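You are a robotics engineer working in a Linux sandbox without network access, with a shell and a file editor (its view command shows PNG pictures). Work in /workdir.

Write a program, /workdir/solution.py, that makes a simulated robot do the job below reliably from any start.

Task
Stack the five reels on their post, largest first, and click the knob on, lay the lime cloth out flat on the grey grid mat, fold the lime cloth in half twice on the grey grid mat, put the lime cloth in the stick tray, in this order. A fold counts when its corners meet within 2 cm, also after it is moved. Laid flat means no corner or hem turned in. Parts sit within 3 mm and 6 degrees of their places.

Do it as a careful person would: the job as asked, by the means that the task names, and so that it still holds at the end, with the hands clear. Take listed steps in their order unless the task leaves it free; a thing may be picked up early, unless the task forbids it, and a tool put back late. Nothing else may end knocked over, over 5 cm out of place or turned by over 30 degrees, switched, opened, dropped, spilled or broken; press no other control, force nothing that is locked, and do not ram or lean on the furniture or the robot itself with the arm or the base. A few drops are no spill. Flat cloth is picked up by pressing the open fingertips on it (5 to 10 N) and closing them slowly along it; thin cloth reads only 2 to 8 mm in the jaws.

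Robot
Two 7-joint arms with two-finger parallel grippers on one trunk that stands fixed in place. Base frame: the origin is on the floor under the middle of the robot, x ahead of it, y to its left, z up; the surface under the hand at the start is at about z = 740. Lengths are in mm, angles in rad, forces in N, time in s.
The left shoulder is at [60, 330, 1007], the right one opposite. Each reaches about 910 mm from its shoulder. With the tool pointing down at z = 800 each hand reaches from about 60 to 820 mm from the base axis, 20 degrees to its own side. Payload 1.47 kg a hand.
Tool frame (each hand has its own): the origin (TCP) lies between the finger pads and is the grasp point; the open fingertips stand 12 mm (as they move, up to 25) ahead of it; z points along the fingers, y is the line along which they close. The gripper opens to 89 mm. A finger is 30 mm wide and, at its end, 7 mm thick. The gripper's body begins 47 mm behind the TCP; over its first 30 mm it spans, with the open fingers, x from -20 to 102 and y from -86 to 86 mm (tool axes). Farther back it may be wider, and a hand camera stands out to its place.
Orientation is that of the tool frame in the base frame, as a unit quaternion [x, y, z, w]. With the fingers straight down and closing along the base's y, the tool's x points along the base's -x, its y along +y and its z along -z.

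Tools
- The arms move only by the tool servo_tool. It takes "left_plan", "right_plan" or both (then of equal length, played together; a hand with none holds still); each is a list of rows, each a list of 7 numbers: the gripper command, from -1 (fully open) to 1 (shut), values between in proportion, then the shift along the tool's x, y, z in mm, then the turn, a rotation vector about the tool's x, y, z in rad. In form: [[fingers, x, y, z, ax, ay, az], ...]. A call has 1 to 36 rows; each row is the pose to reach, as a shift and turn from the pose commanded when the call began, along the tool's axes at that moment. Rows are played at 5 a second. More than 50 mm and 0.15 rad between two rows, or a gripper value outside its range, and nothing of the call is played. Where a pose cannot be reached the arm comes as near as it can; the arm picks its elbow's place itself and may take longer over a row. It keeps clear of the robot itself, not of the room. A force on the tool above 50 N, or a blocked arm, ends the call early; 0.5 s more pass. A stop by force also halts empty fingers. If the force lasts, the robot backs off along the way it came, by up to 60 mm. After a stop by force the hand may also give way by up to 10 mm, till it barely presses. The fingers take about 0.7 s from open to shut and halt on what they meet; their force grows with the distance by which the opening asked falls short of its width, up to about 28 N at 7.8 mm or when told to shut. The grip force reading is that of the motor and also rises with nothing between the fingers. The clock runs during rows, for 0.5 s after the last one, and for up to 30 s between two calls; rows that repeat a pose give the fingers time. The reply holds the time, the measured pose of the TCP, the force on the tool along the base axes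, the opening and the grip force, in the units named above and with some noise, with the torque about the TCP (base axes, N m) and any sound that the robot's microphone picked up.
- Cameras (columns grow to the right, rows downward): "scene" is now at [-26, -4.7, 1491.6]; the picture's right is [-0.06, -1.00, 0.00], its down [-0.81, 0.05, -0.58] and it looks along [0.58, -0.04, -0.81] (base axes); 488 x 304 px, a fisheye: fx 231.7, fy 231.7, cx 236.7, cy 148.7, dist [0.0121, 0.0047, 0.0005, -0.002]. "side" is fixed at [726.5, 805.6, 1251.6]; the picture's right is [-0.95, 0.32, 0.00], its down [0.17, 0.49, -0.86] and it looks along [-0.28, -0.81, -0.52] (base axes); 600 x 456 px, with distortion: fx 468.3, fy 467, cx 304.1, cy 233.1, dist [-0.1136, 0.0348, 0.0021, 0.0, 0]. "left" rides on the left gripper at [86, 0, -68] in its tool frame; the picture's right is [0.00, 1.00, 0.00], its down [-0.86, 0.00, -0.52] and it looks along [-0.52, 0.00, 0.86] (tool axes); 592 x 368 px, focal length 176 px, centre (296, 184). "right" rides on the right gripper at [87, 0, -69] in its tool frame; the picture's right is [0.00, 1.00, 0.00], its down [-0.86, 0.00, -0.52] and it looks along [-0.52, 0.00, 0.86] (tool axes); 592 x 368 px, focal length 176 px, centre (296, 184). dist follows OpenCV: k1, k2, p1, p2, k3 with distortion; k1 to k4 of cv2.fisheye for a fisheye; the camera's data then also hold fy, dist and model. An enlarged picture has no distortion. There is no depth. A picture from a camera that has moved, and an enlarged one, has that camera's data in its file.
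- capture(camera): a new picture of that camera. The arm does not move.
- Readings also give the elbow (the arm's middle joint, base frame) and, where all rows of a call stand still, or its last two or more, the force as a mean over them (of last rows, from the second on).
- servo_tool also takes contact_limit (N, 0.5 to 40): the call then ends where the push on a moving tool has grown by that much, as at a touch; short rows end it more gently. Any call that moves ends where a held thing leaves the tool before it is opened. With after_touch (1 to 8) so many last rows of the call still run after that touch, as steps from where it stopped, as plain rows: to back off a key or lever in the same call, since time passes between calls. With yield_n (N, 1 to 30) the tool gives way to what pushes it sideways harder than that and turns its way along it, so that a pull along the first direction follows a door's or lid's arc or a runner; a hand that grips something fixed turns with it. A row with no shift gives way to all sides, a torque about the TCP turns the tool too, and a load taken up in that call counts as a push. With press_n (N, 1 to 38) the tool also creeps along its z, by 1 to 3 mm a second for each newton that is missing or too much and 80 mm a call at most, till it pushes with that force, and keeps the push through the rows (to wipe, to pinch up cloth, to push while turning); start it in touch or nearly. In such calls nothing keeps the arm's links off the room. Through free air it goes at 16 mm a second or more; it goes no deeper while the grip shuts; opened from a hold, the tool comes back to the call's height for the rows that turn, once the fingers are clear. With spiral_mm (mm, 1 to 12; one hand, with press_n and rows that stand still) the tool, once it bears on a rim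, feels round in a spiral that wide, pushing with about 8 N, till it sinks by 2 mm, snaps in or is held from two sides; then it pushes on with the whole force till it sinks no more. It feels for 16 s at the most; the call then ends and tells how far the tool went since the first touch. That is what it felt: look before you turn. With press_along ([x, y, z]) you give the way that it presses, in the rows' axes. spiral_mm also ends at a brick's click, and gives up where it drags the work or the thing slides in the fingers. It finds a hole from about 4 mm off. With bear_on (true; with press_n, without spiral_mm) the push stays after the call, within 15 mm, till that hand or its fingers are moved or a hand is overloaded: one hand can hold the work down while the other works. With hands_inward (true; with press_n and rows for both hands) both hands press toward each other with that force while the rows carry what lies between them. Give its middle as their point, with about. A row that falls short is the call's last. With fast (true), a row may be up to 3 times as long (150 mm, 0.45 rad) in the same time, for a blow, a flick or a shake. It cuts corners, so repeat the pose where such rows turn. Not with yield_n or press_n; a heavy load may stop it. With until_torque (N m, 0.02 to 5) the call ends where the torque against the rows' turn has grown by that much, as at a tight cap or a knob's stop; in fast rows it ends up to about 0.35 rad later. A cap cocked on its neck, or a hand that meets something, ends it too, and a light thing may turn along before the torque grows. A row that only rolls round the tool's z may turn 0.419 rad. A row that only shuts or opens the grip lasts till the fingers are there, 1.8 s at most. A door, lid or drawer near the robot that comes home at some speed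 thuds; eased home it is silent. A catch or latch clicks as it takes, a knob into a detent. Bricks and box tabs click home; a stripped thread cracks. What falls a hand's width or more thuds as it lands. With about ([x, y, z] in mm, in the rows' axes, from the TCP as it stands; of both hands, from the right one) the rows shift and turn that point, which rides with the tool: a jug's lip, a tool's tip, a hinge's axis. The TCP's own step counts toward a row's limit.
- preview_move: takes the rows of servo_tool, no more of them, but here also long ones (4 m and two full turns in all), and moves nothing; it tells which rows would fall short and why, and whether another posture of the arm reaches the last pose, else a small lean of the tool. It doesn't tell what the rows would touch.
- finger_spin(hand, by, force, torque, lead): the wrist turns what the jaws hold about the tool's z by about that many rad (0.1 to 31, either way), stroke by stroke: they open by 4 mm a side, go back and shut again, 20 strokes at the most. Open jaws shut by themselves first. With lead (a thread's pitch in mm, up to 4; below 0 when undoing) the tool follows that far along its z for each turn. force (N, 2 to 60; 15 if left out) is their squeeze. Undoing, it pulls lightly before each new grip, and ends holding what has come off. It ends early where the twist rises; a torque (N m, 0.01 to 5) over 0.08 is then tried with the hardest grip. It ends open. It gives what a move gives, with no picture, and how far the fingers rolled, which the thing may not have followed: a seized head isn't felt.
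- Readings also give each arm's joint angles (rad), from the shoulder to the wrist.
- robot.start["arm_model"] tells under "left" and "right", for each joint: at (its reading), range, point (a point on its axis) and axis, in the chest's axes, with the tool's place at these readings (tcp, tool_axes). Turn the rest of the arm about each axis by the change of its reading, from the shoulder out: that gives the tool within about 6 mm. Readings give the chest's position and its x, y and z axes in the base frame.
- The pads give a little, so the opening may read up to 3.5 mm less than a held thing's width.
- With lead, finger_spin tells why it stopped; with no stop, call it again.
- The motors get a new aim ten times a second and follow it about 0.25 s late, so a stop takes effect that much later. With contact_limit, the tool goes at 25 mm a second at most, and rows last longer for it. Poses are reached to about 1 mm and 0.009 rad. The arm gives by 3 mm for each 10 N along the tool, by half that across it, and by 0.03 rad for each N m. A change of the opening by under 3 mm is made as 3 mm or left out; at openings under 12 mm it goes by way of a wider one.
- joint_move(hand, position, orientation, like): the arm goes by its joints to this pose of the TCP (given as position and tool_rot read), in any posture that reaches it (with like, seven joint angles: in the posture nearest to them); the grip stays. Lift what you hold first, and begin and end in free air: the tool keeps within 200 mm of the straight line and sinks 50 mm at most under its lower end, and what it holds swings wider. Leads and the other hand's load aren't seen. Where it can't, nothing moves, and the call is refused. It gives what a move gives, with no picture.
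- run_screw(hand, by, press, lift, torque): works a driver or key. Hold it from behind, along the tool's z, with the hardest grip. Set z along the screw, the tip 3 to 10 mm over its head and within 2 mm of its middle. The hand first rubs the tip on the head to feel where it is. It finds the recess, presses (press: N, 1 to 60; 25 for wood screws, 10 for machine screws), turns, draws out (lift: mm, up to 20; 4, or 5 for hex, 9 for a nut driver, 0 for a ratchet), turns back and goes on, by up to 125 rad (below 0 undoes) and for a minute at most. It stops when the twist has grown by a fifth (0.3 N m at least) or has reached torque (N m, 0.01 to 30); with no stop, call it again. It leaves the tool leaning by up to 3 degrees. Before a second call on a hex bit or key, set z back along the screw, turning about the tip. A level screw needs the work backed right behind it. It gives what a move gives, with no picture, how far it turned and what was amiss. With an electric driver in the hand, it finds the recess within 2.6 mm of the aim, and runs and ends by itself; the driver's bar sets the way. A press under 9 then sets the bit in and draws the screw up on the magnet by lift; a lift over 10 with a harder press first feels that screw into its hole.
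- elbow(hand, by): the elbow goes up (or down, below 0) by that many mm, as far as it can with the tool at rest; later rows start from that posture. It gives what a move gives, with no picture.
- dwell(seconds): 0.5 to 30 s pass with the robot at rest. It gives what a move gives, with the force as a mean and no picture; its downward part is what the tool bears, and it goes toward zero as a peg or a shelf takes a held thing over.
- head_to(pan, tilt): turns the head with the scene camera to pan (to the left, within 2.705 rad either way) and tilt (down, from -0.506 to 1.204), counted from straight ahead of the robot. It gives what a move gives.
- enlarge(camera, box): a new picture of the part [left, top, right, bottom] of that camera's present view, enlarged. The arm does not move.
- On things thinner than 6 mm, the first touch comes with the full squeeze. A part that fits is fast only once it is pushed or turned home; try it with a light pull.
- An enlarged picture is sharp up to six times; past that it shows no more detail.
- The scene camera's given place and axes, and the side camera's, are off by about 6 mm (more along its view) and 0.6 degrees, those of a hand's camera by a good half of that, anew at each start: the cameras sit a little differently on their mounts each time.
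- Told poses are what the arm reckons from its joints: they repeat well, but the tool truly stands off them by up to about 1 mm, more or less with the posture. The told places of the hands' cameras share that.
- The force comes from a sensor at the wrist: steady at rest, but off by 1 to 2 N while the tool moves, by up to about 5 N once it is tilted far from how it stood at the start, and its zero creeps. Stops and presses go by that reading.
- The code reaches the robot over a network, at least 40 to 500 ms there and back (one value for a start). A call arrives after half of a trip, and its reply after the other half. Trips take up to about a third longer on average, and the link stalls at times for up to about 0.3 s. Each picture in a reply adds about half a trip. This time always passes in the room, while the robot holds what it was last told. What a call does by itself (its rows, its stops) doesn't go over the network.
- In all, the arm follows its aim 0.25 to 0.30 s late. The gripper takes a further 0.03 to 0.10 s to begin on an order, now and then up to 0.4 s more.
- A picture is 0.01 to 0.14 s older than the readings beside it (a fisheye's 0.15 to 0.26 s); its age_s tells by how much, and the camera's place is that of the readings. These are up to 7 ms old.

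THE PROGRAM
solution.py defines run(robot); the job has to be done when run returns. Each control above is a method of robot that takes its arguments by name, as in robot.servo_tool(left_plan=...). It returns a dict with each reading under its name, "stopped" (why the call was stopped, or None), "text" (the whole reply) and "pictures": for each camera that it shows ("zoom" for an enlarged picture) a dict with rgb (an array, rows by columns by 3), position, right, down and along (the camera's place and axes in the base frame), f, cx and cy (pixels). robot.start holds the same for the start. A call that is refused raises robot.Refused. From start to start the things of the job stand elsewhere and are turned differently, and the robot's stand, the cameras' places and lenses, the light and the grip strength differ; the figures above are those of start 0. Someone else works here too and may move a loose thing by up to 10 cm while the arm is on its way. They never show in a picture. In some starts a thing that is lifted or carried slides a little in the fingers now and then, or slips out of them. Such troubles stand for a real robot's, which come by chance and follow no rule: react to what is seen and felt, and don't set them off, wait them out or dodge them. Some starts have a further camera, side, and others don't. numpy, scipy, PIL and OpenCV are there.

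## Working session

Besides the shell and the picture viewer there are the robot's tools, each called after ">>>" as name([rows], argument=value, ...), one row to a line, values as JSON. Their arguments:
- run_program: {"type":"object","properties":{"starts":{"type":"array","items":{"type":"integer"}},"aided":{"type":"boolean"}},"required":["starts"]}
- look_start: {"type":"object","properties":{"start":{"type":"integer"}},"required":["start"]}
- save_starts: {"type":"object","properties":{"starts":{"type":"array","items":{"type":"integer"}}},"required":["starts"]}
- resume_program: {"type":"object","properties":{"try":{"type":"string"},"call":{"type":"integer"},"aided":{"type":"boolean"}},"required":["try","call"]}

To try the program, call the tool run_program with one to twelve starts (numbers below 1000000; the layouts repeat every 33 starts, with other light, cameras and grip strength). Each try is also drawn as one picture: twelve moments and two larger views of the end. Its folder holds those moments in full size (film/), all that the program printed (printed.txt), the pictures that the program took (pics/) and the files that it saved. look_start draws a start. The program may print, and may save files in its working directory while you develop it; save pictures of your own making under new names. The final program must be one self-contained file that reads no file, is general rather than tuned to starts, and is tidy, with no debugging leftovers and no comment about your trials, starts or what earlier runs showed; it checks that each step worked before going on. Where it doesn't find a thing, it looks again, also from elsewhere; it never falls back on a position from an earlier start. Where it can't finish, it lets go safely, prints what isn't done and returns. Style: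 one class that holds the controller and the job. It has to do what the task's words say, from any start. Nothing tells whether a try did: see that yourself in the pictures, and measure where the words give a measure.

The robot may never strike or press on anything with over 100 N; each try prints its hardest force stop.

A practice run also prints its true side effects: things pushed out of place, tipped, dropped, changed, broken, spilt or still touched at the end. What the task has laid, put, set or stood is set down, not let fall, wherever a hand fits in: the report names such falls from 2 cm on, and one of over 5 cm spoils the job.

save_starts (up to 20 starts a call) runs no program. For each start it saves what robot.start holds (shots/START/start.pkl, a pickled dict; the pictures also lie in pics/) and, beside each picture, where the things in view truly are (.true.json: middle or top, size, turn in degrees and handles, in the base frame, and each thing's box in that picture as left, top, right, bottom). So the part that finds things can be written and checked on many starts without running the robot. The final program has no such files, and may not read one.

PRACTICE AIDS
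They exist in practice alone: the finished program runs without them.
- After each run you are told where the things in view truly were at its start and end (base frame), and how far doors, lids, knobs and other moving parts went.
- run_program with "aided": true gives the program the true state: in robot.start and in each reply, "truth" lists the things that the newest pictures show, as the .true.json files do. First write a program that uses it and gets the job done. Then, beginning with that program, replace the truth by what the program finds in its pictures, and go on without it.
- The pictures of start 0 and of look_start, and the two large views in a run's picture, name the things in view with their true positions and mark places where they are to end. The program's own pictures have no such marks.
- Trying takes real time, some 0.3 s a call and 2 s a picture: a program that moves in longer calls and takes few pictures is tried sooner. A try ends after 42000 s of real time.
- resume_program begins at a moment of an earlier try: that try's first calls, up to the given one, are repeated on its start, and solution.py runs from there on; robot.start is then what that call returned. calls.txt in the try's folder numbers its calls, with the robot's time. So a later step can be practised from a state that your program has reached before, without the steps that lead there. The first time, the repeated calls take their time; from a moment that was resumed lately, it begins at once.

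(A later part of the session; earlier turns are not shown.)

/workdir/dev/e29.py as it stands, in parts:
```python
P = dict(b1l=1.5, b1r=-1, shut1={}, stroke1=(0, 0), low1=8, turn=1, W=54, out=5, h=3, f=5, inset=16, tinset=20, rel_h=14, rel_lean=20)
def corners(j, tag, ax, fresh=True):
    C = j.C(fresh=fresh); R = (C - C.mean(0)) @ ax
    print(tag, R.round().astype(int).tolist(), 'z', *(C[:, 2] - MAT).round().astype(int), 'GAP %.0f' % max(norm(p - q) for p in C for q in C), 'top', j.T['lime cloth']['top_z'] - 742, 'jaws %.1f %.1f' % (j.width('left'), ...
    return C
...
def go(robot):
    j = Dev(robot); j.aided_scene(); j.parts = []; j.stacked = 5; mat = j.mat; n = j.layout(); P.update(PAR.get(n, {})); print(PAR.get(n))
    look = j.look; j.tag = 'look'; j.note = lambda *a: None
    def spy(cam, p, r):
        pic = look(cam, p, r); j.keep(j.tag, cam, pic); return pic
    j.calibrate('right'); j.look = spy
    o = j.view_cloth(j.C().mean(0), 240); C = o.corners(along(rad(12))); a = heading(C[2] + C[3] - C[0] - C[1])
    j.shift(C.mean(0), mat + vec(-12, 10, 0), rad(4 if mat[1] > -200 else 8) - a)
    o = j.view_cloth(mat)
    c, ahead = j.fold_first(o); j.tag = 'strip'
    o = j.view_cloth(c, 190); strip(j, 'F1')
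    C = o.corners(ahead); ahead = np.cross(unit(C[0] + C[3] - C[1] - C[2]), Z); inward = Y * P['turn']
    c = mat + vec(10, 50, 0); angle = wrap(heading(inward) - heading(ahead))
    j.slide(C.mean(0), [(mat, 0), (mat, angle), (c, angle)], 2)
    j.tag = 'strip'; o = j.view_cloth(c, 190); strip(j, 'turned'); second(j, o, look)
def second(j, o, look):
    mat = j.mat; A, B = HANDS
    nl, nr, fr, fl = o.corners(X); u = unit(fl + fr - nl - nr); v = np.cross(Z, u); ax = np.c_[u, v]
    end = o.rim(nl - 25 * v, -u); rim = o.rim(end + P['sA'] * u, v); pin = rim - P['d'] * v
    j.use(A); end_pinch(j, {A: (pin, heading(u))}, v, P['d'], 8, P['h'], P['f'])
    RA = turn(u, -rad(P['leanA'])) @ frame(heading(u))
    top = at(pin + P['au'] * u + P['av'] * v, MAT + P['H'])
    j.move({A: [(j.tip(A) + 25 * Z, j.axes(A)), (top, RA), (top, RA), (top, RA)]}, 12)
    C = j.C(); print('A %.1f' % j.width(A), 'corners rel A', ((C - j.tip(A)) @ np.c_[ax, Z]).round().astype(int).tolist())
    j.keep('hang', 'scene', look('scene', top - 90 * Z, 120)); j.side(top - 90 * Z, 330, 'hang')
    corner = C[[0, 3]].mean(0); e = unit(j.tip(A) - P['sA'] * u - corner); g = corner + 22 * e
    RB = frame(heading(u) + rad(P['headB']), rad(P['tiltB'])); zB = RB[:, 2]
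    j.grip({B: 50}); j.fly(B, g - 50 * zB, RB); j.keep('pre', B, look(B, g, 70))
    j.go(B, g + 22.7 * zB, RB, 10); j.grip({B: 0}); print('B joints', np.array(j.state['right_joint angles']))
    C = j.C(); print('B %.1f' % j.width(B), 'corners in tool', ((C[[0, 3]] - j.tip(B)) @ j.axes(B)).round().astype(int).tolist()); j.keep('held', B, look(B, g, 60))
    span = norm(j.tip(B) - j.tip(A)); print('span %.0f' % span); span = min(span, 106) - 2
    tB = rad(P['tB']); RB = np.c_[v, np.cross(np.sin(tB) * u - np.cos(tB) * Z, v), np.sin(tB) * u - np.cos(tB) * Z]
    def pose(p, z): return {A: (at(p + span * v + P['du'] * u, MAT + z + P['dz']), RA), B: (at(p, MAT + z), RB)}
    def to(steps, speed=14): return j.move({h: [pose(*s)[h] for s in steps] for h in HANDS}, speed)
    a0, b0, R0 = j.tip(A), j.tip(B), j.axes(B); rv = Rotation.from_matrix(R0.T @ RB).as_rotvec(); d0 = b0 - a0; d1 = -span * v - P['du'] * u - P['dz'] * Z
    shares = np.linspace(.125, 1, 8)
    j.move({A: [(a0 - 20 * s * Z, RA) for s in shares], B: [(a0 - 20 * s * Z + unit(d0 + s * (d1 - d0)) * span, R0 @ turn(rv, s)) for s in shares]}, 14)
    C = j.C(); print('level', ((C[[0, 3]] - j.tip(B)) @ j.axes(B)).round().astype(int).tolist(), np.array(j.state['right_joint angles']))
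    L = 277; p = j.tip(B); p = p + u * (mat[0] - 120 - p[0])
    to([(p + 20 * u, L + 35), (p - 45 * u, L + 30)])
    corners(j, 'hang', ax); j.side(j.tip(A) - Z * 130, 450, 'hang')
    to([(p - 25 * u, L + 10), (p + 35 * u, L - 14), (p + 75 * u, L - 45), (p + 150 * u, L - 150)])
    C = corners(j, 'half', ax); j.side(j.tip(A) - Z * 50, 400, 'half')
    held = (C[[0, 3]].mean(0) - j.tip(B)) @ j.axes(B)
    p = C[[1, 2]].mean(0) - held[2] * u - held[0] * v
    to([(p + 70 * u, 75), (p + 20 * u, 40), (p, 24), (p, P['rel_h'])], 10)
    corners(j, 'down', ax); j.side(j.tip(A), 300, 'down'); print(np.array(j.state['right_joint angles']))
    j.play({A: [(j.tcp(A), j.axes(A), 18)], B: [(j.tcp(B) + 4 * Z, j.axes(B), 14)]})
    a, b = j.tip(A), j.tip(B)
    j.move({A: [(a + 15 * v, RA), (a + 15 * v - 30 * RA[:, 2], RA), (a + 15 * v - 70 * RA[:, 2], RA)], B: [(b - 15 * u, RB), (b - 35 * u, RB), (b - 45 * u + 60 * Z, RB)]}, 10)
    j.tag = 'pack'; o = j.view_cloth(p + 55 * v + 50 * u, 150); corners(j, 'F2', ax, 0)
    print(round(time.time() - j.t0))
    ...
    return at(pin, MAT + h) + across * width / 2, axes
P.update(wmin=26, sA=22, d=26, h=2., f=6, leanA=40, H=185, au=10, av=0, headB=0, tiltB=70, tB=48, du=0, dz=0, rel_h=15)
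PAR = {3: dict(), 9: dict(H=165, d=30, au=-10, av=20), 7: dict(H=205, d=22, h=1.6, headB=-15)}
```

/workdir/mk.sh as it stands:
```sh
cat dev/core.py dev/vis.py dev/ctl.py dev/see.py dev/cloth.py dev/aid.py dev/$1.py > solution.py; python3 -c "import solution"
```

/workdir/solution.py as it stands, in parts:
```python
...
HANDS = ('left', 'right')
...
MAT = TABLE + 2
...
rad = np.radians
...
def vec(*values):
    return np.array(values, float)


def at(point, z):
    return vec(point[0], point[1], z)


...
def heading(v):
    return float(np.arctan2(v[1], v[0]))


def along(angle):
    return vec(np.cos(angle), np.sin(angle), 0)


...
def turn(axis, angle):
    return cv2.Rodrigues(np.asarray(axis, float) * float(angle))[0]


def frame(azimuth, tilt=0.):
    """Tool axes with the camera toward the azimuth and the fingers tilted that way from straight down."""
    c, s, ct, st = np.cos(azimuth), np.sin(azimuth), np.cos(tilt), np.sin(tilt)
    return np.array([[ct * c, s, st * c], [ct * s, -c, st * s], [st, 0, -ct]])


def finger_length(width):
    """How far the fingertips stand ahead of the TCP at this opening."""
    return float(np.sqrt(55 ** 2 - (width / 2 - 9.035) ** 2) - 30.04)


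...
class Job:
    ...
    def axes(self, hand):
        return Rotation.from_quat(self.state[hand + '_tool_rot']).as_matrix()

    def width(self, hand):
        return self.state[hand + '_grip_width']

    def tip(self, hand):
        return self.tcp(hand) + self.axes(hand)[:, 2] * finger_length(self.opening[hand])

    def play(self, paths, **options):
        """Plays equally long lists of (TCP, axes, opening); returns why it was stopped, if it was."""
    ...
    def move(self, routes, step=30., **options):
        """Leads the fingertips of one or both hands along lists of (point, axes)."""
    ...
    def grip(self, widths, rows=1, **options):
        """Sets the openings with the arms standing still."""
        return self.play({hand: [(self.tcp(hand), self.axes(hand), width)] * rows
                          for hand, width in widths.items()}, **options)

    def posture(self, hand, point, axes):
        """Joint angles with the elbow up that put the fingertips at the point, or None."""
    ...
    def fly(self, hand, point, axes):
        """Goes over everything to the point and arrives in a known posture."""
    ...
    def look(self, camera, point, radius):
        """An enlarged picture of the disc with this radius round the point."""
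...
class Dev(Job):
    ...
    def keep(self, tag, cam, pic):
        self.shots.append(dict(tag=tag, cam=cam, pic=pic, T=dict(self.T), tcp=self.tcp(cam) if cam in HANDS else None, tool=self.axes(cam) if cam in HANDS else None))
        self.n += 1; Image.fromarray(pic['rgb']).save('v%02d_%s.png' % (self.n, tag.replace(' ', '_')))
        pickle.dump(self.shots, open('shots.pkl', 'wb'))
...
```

View /workdir/pics/m.png

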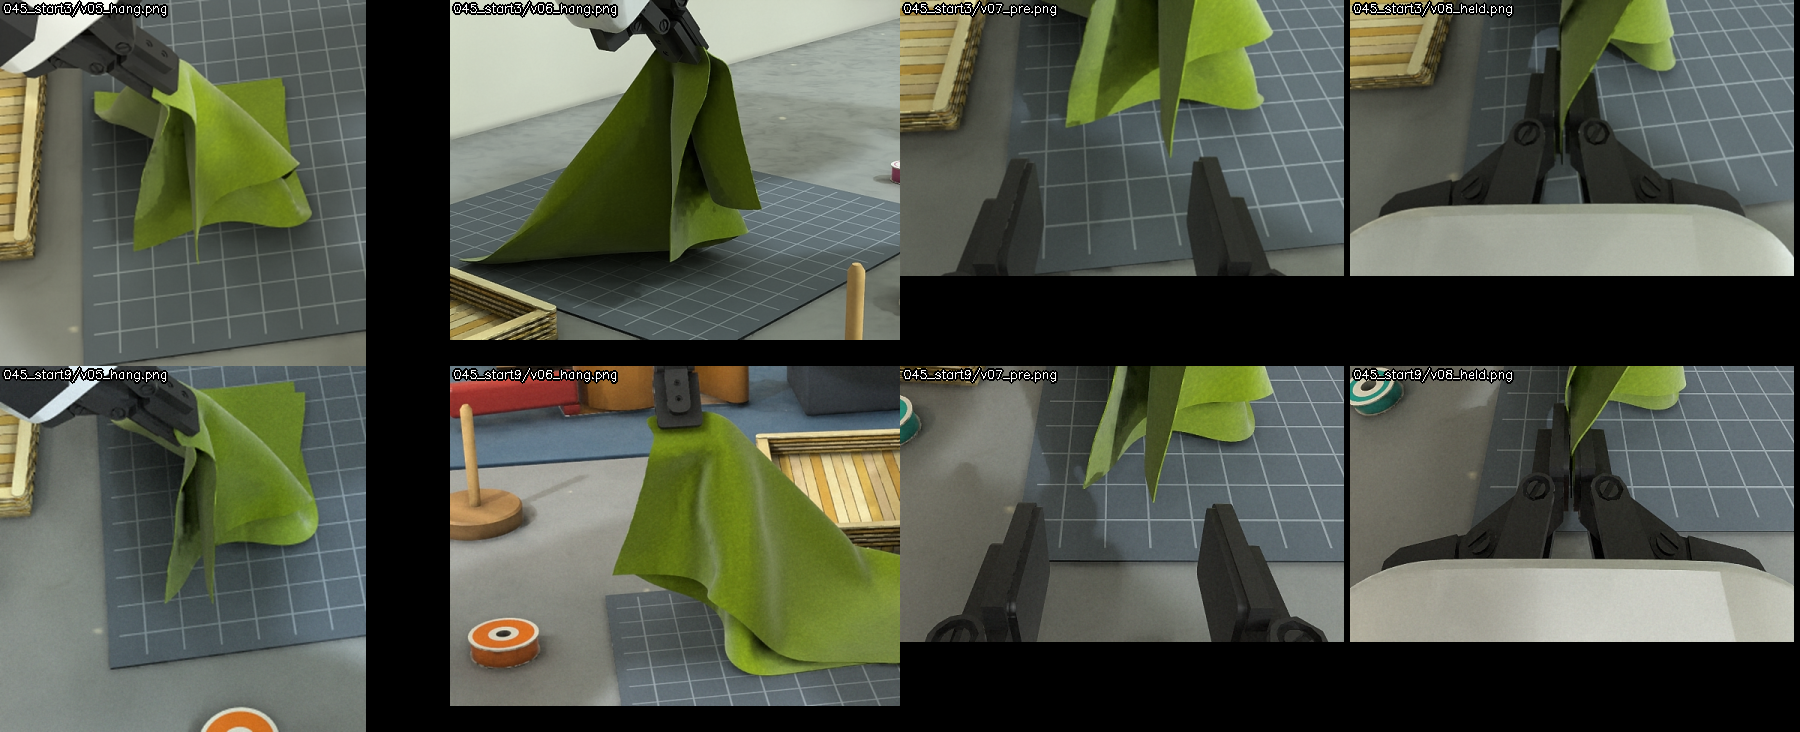

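```bash
cd /workdir
python3 - <<'E'
s=open('dev/e29.py').read()
a=s.index("    RA = turn(u, -rad(P['leanA']))"); b=s.index("    L = 277"); 
mid='''    RA = turn(u, -rad(P['leanA'])) @ frame(heading(u))
    top = at(pin + P['av'] * v - 8 * u, MAT + P['H'])
    j.move({A: [(j.tip(A) + 15 * Z, j.axes(A)), (top, RA), (top, RA), (top, RA)]}, 10)
    def show(tag):
        C = j.C(); print(tag, '%.1f %.1f' % (j.width(A), j.width(B)), 'corners rel A', ((C[[0, 3]] - at(j.tip(A), MAT)) @ np.c_[ax, Z]).round().astype(int).tolist(), np.array(j.state['right_joint angles'])[[2, 4, 5, 6]])
        j.keep(tag, 'scene', look('scene', at(top - 50 * v, MAT + 25), 95)); return C
    show('lift')
    def poseB(f, rho, w):
        R = frame(heading(u) + rad(P['headB']), rad(P['tB'])); z = R[:, 2]; up = turn(z, rad(rho)) @ R[:, 0]
        x = np.cross(up, z) * P['cam']; R = np.c_[x, np.cross(z, x), z]
        return f + up * w / 2, R
    w = P['wB']; ground = at(top, MAT)
    f0 = ground + P['eu'] * u + P['ev'] * v + P['ez'] * Z; p0, R0 = poseB(f0, P['rho'], w); back = along(heading(u) + rad(P['headB']))
    j.grip({B: w}); j.fly(B, p0 - 45 * back + 8 * Z, R0); j.keep('pre', B, look(B, p0, 70))
    j.move({B: [(p0 - 30 * back, R0), (p0, R0)]}, 10); show('in'); j.keep('in', B, look(B, p0, 70))
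    f1 = ground + P['fu'] * u + P['fv'] * v + P['fz'] * Z; low = at(top, MAT + P['H1']); shares = np.linspace(.1, 1, 10)
    j.move({A: [(top + s * s * (low - top), RA) for s in shares], B: [poseB(f0 + s * (f1 - f0), P['rho'] * (1 - s), w) for s in shares]}, 8)
    show('traced'); j.keep('traced', B, look(B, f1, 60))
    RB = j.axes(B); j.play({B: [(poseB(f1 + 3 * Z, 0, o)[0] - RB[:, 2] * finger_length(o), RB, o) for o in (*np.linspace(w, 12, 5)[1:], 0, 0)]})
    C = show('closed'); j.keep('held', B, look(B, f1, 60)); print('corners in tool', ((C[[0, 3]] - j.tip(B)) @ j.axes(B)).round().astype(int).tolist())
    RB = poseB(f1, 0, 0)[1]; apart = j.tip(A) - j.tip(B); apart[2] = P['dz']
    def pose(p, z): return {A: (at(p, MAT + z) + apart, RA), B: (at(p, MAT + z), RB)}
    def to(steps, speed=14): return j.move({h: [pose(*s)[h] for s in steps] for h in HANDS}, speed)
'''
s=s[:a]+mid+s[b:]
s=s.replace("p = C[[1, 2]].mean(0) - held[2] * u - held[0] * v","hB = along(heading(u) + rad(P['headB'])); p = C[[1, 2]].mean(0) - held[2] * hB - held[0] * RB[:, 0]")
s=s.replace("to([(p + 20 * u, L + 35),","to([(p, 100), (p + 20 * u, L + 35),")
s=s.replace("inward = Y * P['turn']","inward = along(rad(90 + P['yaw']))").replace("c = mat + vec(10, 50, 0)","c = mat + vec(10, 25, 0)").replace("nl, nr, fr, fl = o.corners(X); u =","nl, nr, fr, fl = o.corners(along(rad(P['yaw']))); u =")
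s=s.replace("B: [(b - 15 * u, RB), (b - 35 * u, RB), (b - 45 * u + 60 * Z, RB)]","B: [(b - 15 * hB, RB), (b - 35 * hB, RB), (b - 45 * hB + 60 * Z, RB)]")
s=s[:s.index("P.update(wmin")]+'''P.update(wmin=26, sA=22, d=26, h=2., f=6, leanA=55, H=74, H1=26, av=15, headB=0, tB=55, dz=6, rel_h=15, yaw=0, cam=-1, wB=46, rho=30, eu=-12, ev=-28, ez=15, fu=-2, fv=-103, fz=9)
PAR = {3: dict(cam=1, yaw=0), 9: dict(cam=-1, yaw=15, headB=30, eu=-10), 7: dict(cam=-1, yaw=30, headB=10, rho=45, H=88, ev=-25, ez=20, eu=-15)}
'''
open('dev/e30.py','w').write(s)
E
sh mk.sh e30; cat > dev/t.py <<'E'
import pickle, sys, numpy as np
sys.path.insert(0,'/workdir')
from solution import *
class R: 
    start = pickle.load(open('/workdir/shots/0/start.pkl','rb'))
j = Job(R)
for p,head,cam,rho in ((vec(480,0,770),0,1,30),(vec(530,-80,770),45,-1,30),(vec(490,-60,770),40,-1,45)):
    for r,dz in ((rho,0),(rho,150),(0,0),(0,300)):
        R = frame(rad(head), rad(55)); z = R[:, 2]; up = turn(z, rad(r)) @ R[:, 0]
        x = np.cross(up, z) * cam; R = np.c_[x, np.cross(z, x), z]
        q=j.posture('right', p+Z*dz, R); print(head, cam, r, dz, 'x', x.round(2), 'up', up.round(2), None if q is None else q.round(1))
E
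python3 dev/t.py
```

```text
0 1 30 0 x [0.3 0.9 0.4] up [ 0.5 -0.5  0.7] [ 0.9  0.4  0.   2.3 -1.9  0.7  1.6]
0 1 30 150 x [0.3 0.9 0.4] up [ 0.5 -0.5  0.7] [ 0.9  0.   0.   2.4 -1.6  0.7  1.1]
0 1 0 0 x [-0.  1.  0.] up [0.6 0.  0.8] [ 0.9  0.4  0.   2.3 -1.9  0.7  1.1]
0 1 0 300 x [-0.  1.  0.] up [0.6 0.  0.8] [ 0.9 -0.2  0.   2.2 -1.2  0.8  0.1]
45 -1 30 0 x [ 0.4 -0.8 -0.4] up [ 0.7 -0.   0.7] [ 0.4  0.4  0.   2.4  2.6  0.6 -0.8]
45 -1 30 150 x [ 0.4 -0.8 -0.4] up [ 0.7 -0.   0.7] [ 0.5 -0.   0.   2.4  2.1  0.3 -0.2]
45 -1 0 0 x [ 0.7 -0.7  0. ] up [0.4 0.4 0.8] [ 0.4  0.4  0.   2.4  2.6  0.6 -1.3]
45 -1 0 300 x [ 0.7 -0.7  0. ] up [0.4 0.4 0.8] [ 0.5 -0.3  0.   2.4  1.1  0.3  0.3]
40 -1 45 0 x [ 0.1 -0.8 -0.6] up [ 0.8 -0.3  0.6] [ 0.4  0.7  0.   2.6 -0.2 -1.1  2.3]
40 -1 45 150 x [ 0.1 -0.8 -0.6] up [ 0.8 -0.3  0.6] [ 0.4  0.   0.   2.7 -0.5 -0.6  2.6]
40 -1 0 0 x [ 0.6 -0.8 -0. ] up [0.4 0.4 0.8] [ 0.4  0.7  0.   2.6 -0.2 -1.1  1.5]
40 -1 0 300 x [ 0.6 -0.8 -0. ] up [0.4 0.4 0.8] [ 0.6 -0.4  0.   2.5  0.8  0.1  0.7]
```

```bash
cd /workdir && ls && wc -l dev/*.py
```

```text
dev
devonly.py
mk.sh
mont.py
pics
runs
shots
solution.py
start0
summ.py
    49 dev/aid.py
   196 dev/base.py
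   194 dev/cloth.py
   163 dev/cloth_v1.py
   126 dev/core.py
   209 dev/ctl.py
    37 dev/e1.py
    25 dev/e10.py
     9 dev/e11.py
    30 dev/e12.py
    20 dev/e13.py
    41 dev/e14.py
    18 dev/e15.py
    34 dev/e16.py
    24 dev/e17.py
    16 dev/e18.py
    36 dev/e19.py
    26 dev/e2.py
    25 dev/e20.py
    85 dev/e21.py
    55 dev/e22.py
    46 dev/e23.py
    41 dev/e24.py
    38 dev/e25.py
    38 dev/e26.py
    77 dev/e27.py
   102 dev/e28.py
    92 dev/e29.py
    25 dev/e3.py
    97 dev/e30.py
     9 dev/e4.py
    24 dev/e5.py
    32 dev/e6.py
    18 dev/e7.py
    27 dev/e8.py
    20 dev/e9.py
     9 dev/flat.py
    29 dev/rect.py
    55 dev/see.py
    11 dev/t.py
    77 dev/vis.py
  2285 total
```

```bash
cd /workdir && cat dev/core.py dev/vis.py
```

```text
"""Stack the reels, click the knob on, fold the lime cloth twice and put it in the tray."""
from itertools import combinations, product

import cv2
import numpy as np
from scipy import ndimage
from scipy.optimize import least_squares
from scipy.spatial.transform import Rotation

HANDS = ('left', 'right')
SHOULDER = {'left': np.array([60., 330., 1007.]), 'right': np.array([60., -330., 1007.])}
X, Y, Z = np.eye(3)
TABLE = 740.
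MAT = TABLE + 2
MAT_SIDE, TRAY_SIDE, CLOTH_SIDE = 372., 230., 302.
REEL_HEIGHT, KNOB_HEIGHT, KNOB_RADIUS = 16., 20., 12.
BASE_RADIUS, BASE_TOP, ROD_TOP = 40., TABLE + 16, TABLE + 108
TRAVEL = ROD_TOP + 70
OPEN = 89.
WRIST, ARM_REACH = 247., 638.
rad = np.radians


class Failed(Exception):
    """A step could not be done."""


def vec(*values):
    return np.array(values, float)


def at(point, z):
    return vec(point[0], point[1], z)


def norm(v):
    return float(np.linalg.norm(v))


def unit(v):
    return v / np.linalg.norm(v)


def heading(v):
    return float(np.arctan2(v[1], v[0]))


def along(angle):
    return vec(np.cos(angle), np.sin(angle), 0)


def wrap(angle):
    return (angle + np.pi) % (2 * np.pi) - np.pi


def turn(axis, angle):
    return cv2.Rodrigues(np.asarray(axis, float) * float(angle))[0]


def frame(azimuth, tilt=0.):
    """Tool axes with the camera toward the azimuth and the fingers tilted that way from straight down."""
    c, s, ct, st = np.cos(azimuth), np.sin(azimuth), np.cos(tilt), np.sin(tilt)
    return np.array([[ct * c, s, st * c], [ct * s, -c, st * s], [st, 0, -ct]])


def finger_length(width):
    """How far the fingertips stand ahead of the TCP at this opening."""
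    return float(np.sqrt(55 ** 2 - (width / 2 - 9.035) ** 2) - 30.04)


def stretch(hand, tcp, axes):
    """Distance that the arm has to span for this pose."""
    wrist = tcp - WRIST * axes[:, 2] - SHOULDER[hand]
    ahead = wrist @ axes[:, 2]
    return float(np.hypot(ahead, norm(wrist - ahead * axes[:, 2]) - 76))


def hand_spheres(width):
    """The gripper, its camera and the wrist as spheres (x, y, z, radius) in the tool frame."""
    tip, half = finger_length(width), width / 2
    spheres = [(86, 0, -68, 20), (65, 0, -100, 10), (-35, 0, -100, 22)]
    spheres += [(0, 0, z, 50) for z in (-125, -165, -205, -245)]
    for side in (-1, 1):
        spheres += [(x, side * (half + 4), tip - 4, 5) for x in (-11, 0, 11)]
        spheres += [(x, side * (half + 7), tip - back, 8) for x in (-8, 8) for back in (16, 30, 44)]
        spheres += [(0, side * (half + 24), -45, 18), (0, side * 12, -70, 22), (0, side * 32, -85, 26)]
    return np.array(spheres, float)


def forward_kinematics(model, joints):
    """Tool pose, joint axes and points on them, in the chest's frame."""
    rotation, shift, axes, points = np.eye(3), np.zeros(3), [], []
    for axis, point, change in zip(np.array(model['axis']), np.array(model['point']), joints - model['at']):
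        axes.append(rotation @ axis)
        points.append(rotation @ point + shift)
        step = turn(unit(axis), change)
        shift = rotation @ (point - step @ point) + shift
        rotation = rotation @ step
    return rotation @ model['tcp'] + shift, rotation @ np.array(model['tool_axes']).T, np.array(axes), np.array(points)


def project(picture, points):
    """Pixel columns and rows of base-frame points."""
    local = (np.asarray(points, float) - picture['position']) @ picture['axes']
    x, y, z = local[..., 0], local[..., 1], local[..., 2]
    if picture.get('model') == 'fisheye':
        radius = np.hypot(x, y) + 1e-9
        angle = np.arctan2(radius, z)
        scale = angle * np.polyval([*picture['dist'][::-1], 1], angle ** 2) / radius
    else:
        scale = 1 / np.maximum(z, 1e-3)
    return picture['cx'] + picture['f'] * x * scale, picture['cy'] + picture['f'] * y * scale


def onto_plane(origin, points, z):
    """Where the rays from the origin through the points meet the height z."""
    rays = np.asarray(points, float) - origin
    return origin + rays * ((z - origin[2]) / rays[..., 2])[..., None]


def sample(picture, points):
    """Colours at a two-dimensional array of base-frame points; NaN outside the picture."""
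    u, v = project(picture, points)
    return cv2.remap(picture['rgb'].astype(np.float32), u.astype(np.float32), v.astype(np.float32),
                     cv2.INTER_LINEAR, borderValue=(np.nan,) * 3)



def top_view(picture, centre, half, z, scale=1.):
    """The picture redrawn on the level z round the centre, and the place of each pixel; rows go along x."""
    steps = np.arange(-half, half, 1 / scale)
    x, y = np.meshgrid(centre[0] + steps, centre[1] + steps, indexing='ij')
    places = np.stack([x, y, np.full_like(x, z)], -1)
    return sample(picture, places), places


def relief(colours):
    """Fine detail of a picture as bytes, whatever the light."""
    grey = np.log(np.nan_to_num(colours.mean(2)) + 8)
    return np.clip(128 + 500 * (ndimage.gaussian_filter(grey, 1) - ndimage.gaussian_filter(grey, 5)), 0, 255).astype(np.uint8)


def lime(colours):
    """Above zero where the colour is that of the cloth."""
    red, green, blue = np.moveaxis(ndimage.gaussian_filter(np.nan_to_num(colours), (.7, .7, 0)), -1, 0)
    return np.minimum(.62 * green - blue, 1.04 * green - red) / (green + 20) - .02


def meet(first, second):
    """Where the straight lines through two sets of points cross."""
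    ways = [np.linalg.svd(points - points.mean(0), full_matrices=False)[2][0] for points in (first, second)]
    shares = np.linalg.lstsq(np.array([ways[0], -ways[1]]).T, second.mean(0) - first.mean(0), rcond=None)[0]
    return first.mean(0) + shares[0] * ways[0]


class Outline:
    """The cloth's outline as seen from above, anticlockwise, with its tips."""

    def __init__(self, colours, places):
        labels, count = ndimage.label(ndimage.binary_opening(lime(colours) > 0, iterations=2) , np.ones((3, 3)))
        if not count:
            raise Failed('the cloth is not in view')
        body = labels == 1 + np.argmax(np.bincount(labels.ravel())[1:])
        body = ndimage.binary_fill_holes(ndimage.binary_dilation(body, iterations=4) & (lime(colours) > 0))
        self.whole = not np.isnan(colours[ndimage.binary_dilation(body, iterations=3)]).any() and body[1:-1, 1:-1].sum() == body.sum()
        self.area, self.centre = float(body.sum()), places[body].mean(0)
        contour = max(cv2.findContours(body.astype(np.uint8), cv2.RETR_EXTERNAL, cv2.CHAIN_APPROX_NONE)[0], key=len)[:, 0]
        edge = ndimage.gaussian_filter1d(places[contour[:, 1], contour[:, 0]], 1.5, axis=0, mode='wrap')
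        if np.cross(edge, np.roll(edge, -1, 0))[:, 2].sum() < 0:
            edge = edge[::-1]
        run = np.r_[0, np.cumsum(np.linalg.norm(np.roll(edge, -1, 0) - edge, axis=1))]
        self.edge = np.array([np.interp(np.arange(run[-1]), run[:-1], axis, period=run[-1]) for axis in edge.T]).T
        before, after = self.edge - np.roll(self.edge, 22, 0), np.roll(self.edge, -22, 0) - self.edge
        bend = np.arctan2(np.cross(before, after)[:, 2], (before * after).sum(1))
        self.tips = []
        for index in np.flatnonzero((bend == ndimage.maximum_filter1d(bend, 45, mode='wrap')) & (bend > rad(38))):
            sides = [self.edge.take(index + way * np.arange(6, 30), 0, mode='wrap') for way in (-1, 1)]
            place, nearest = meet(*sides), self.edge[index]
            sharp = norm(place - nearest) < 5
            self.tips.append(dict(index=index, place=place if sharp else nearest, sharp=sharp, bend=bend[index],
                                  outward=unit(unit(before[index]) - unit(after[index]))))

    def between(self, first, second):
        """How far the outline stands out from the straight line between two tips."""
        count = (second['index'] - first['index']) % len(self.edge)
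        points = self.edge.take(first['index'] + np.arange(count + 1), 0, mode='wrap')
        return (points - first['place']) @ np.cross(unit(second['place'] - first['place']), Z)

    def corners(self, ahead):
        """Near left, near right, far right and far left corner for someone who looks that way."""
        left, corners = np.cross(Z, ahead), []
        for outward in (left - ahead, -left - ahead, ahead - left, ahead + left):
            index = np.argmax(self.edge @ outward)
            place = meet(*(self.edge.take(index + way * np.arange(8, 34), 0, mode='wrap') for way in (-1, 1)))
            corners.append(at(place if norm(place - self.edge[index]) < 9 else self.edge[index], MAT))
        return np.array(corners)

    def rim(self, point, outward):
        """Where the outline crosses the line that runs outward through the point."""
        offsets = self.edge - point
        crossing = (np.abs(offsets @ np.cross(Z, outward)) < 10) & ((self.edge - self.centre) @ outward > 0)
        return point + outward * np.median(offsets[crossing] @ outward)
```

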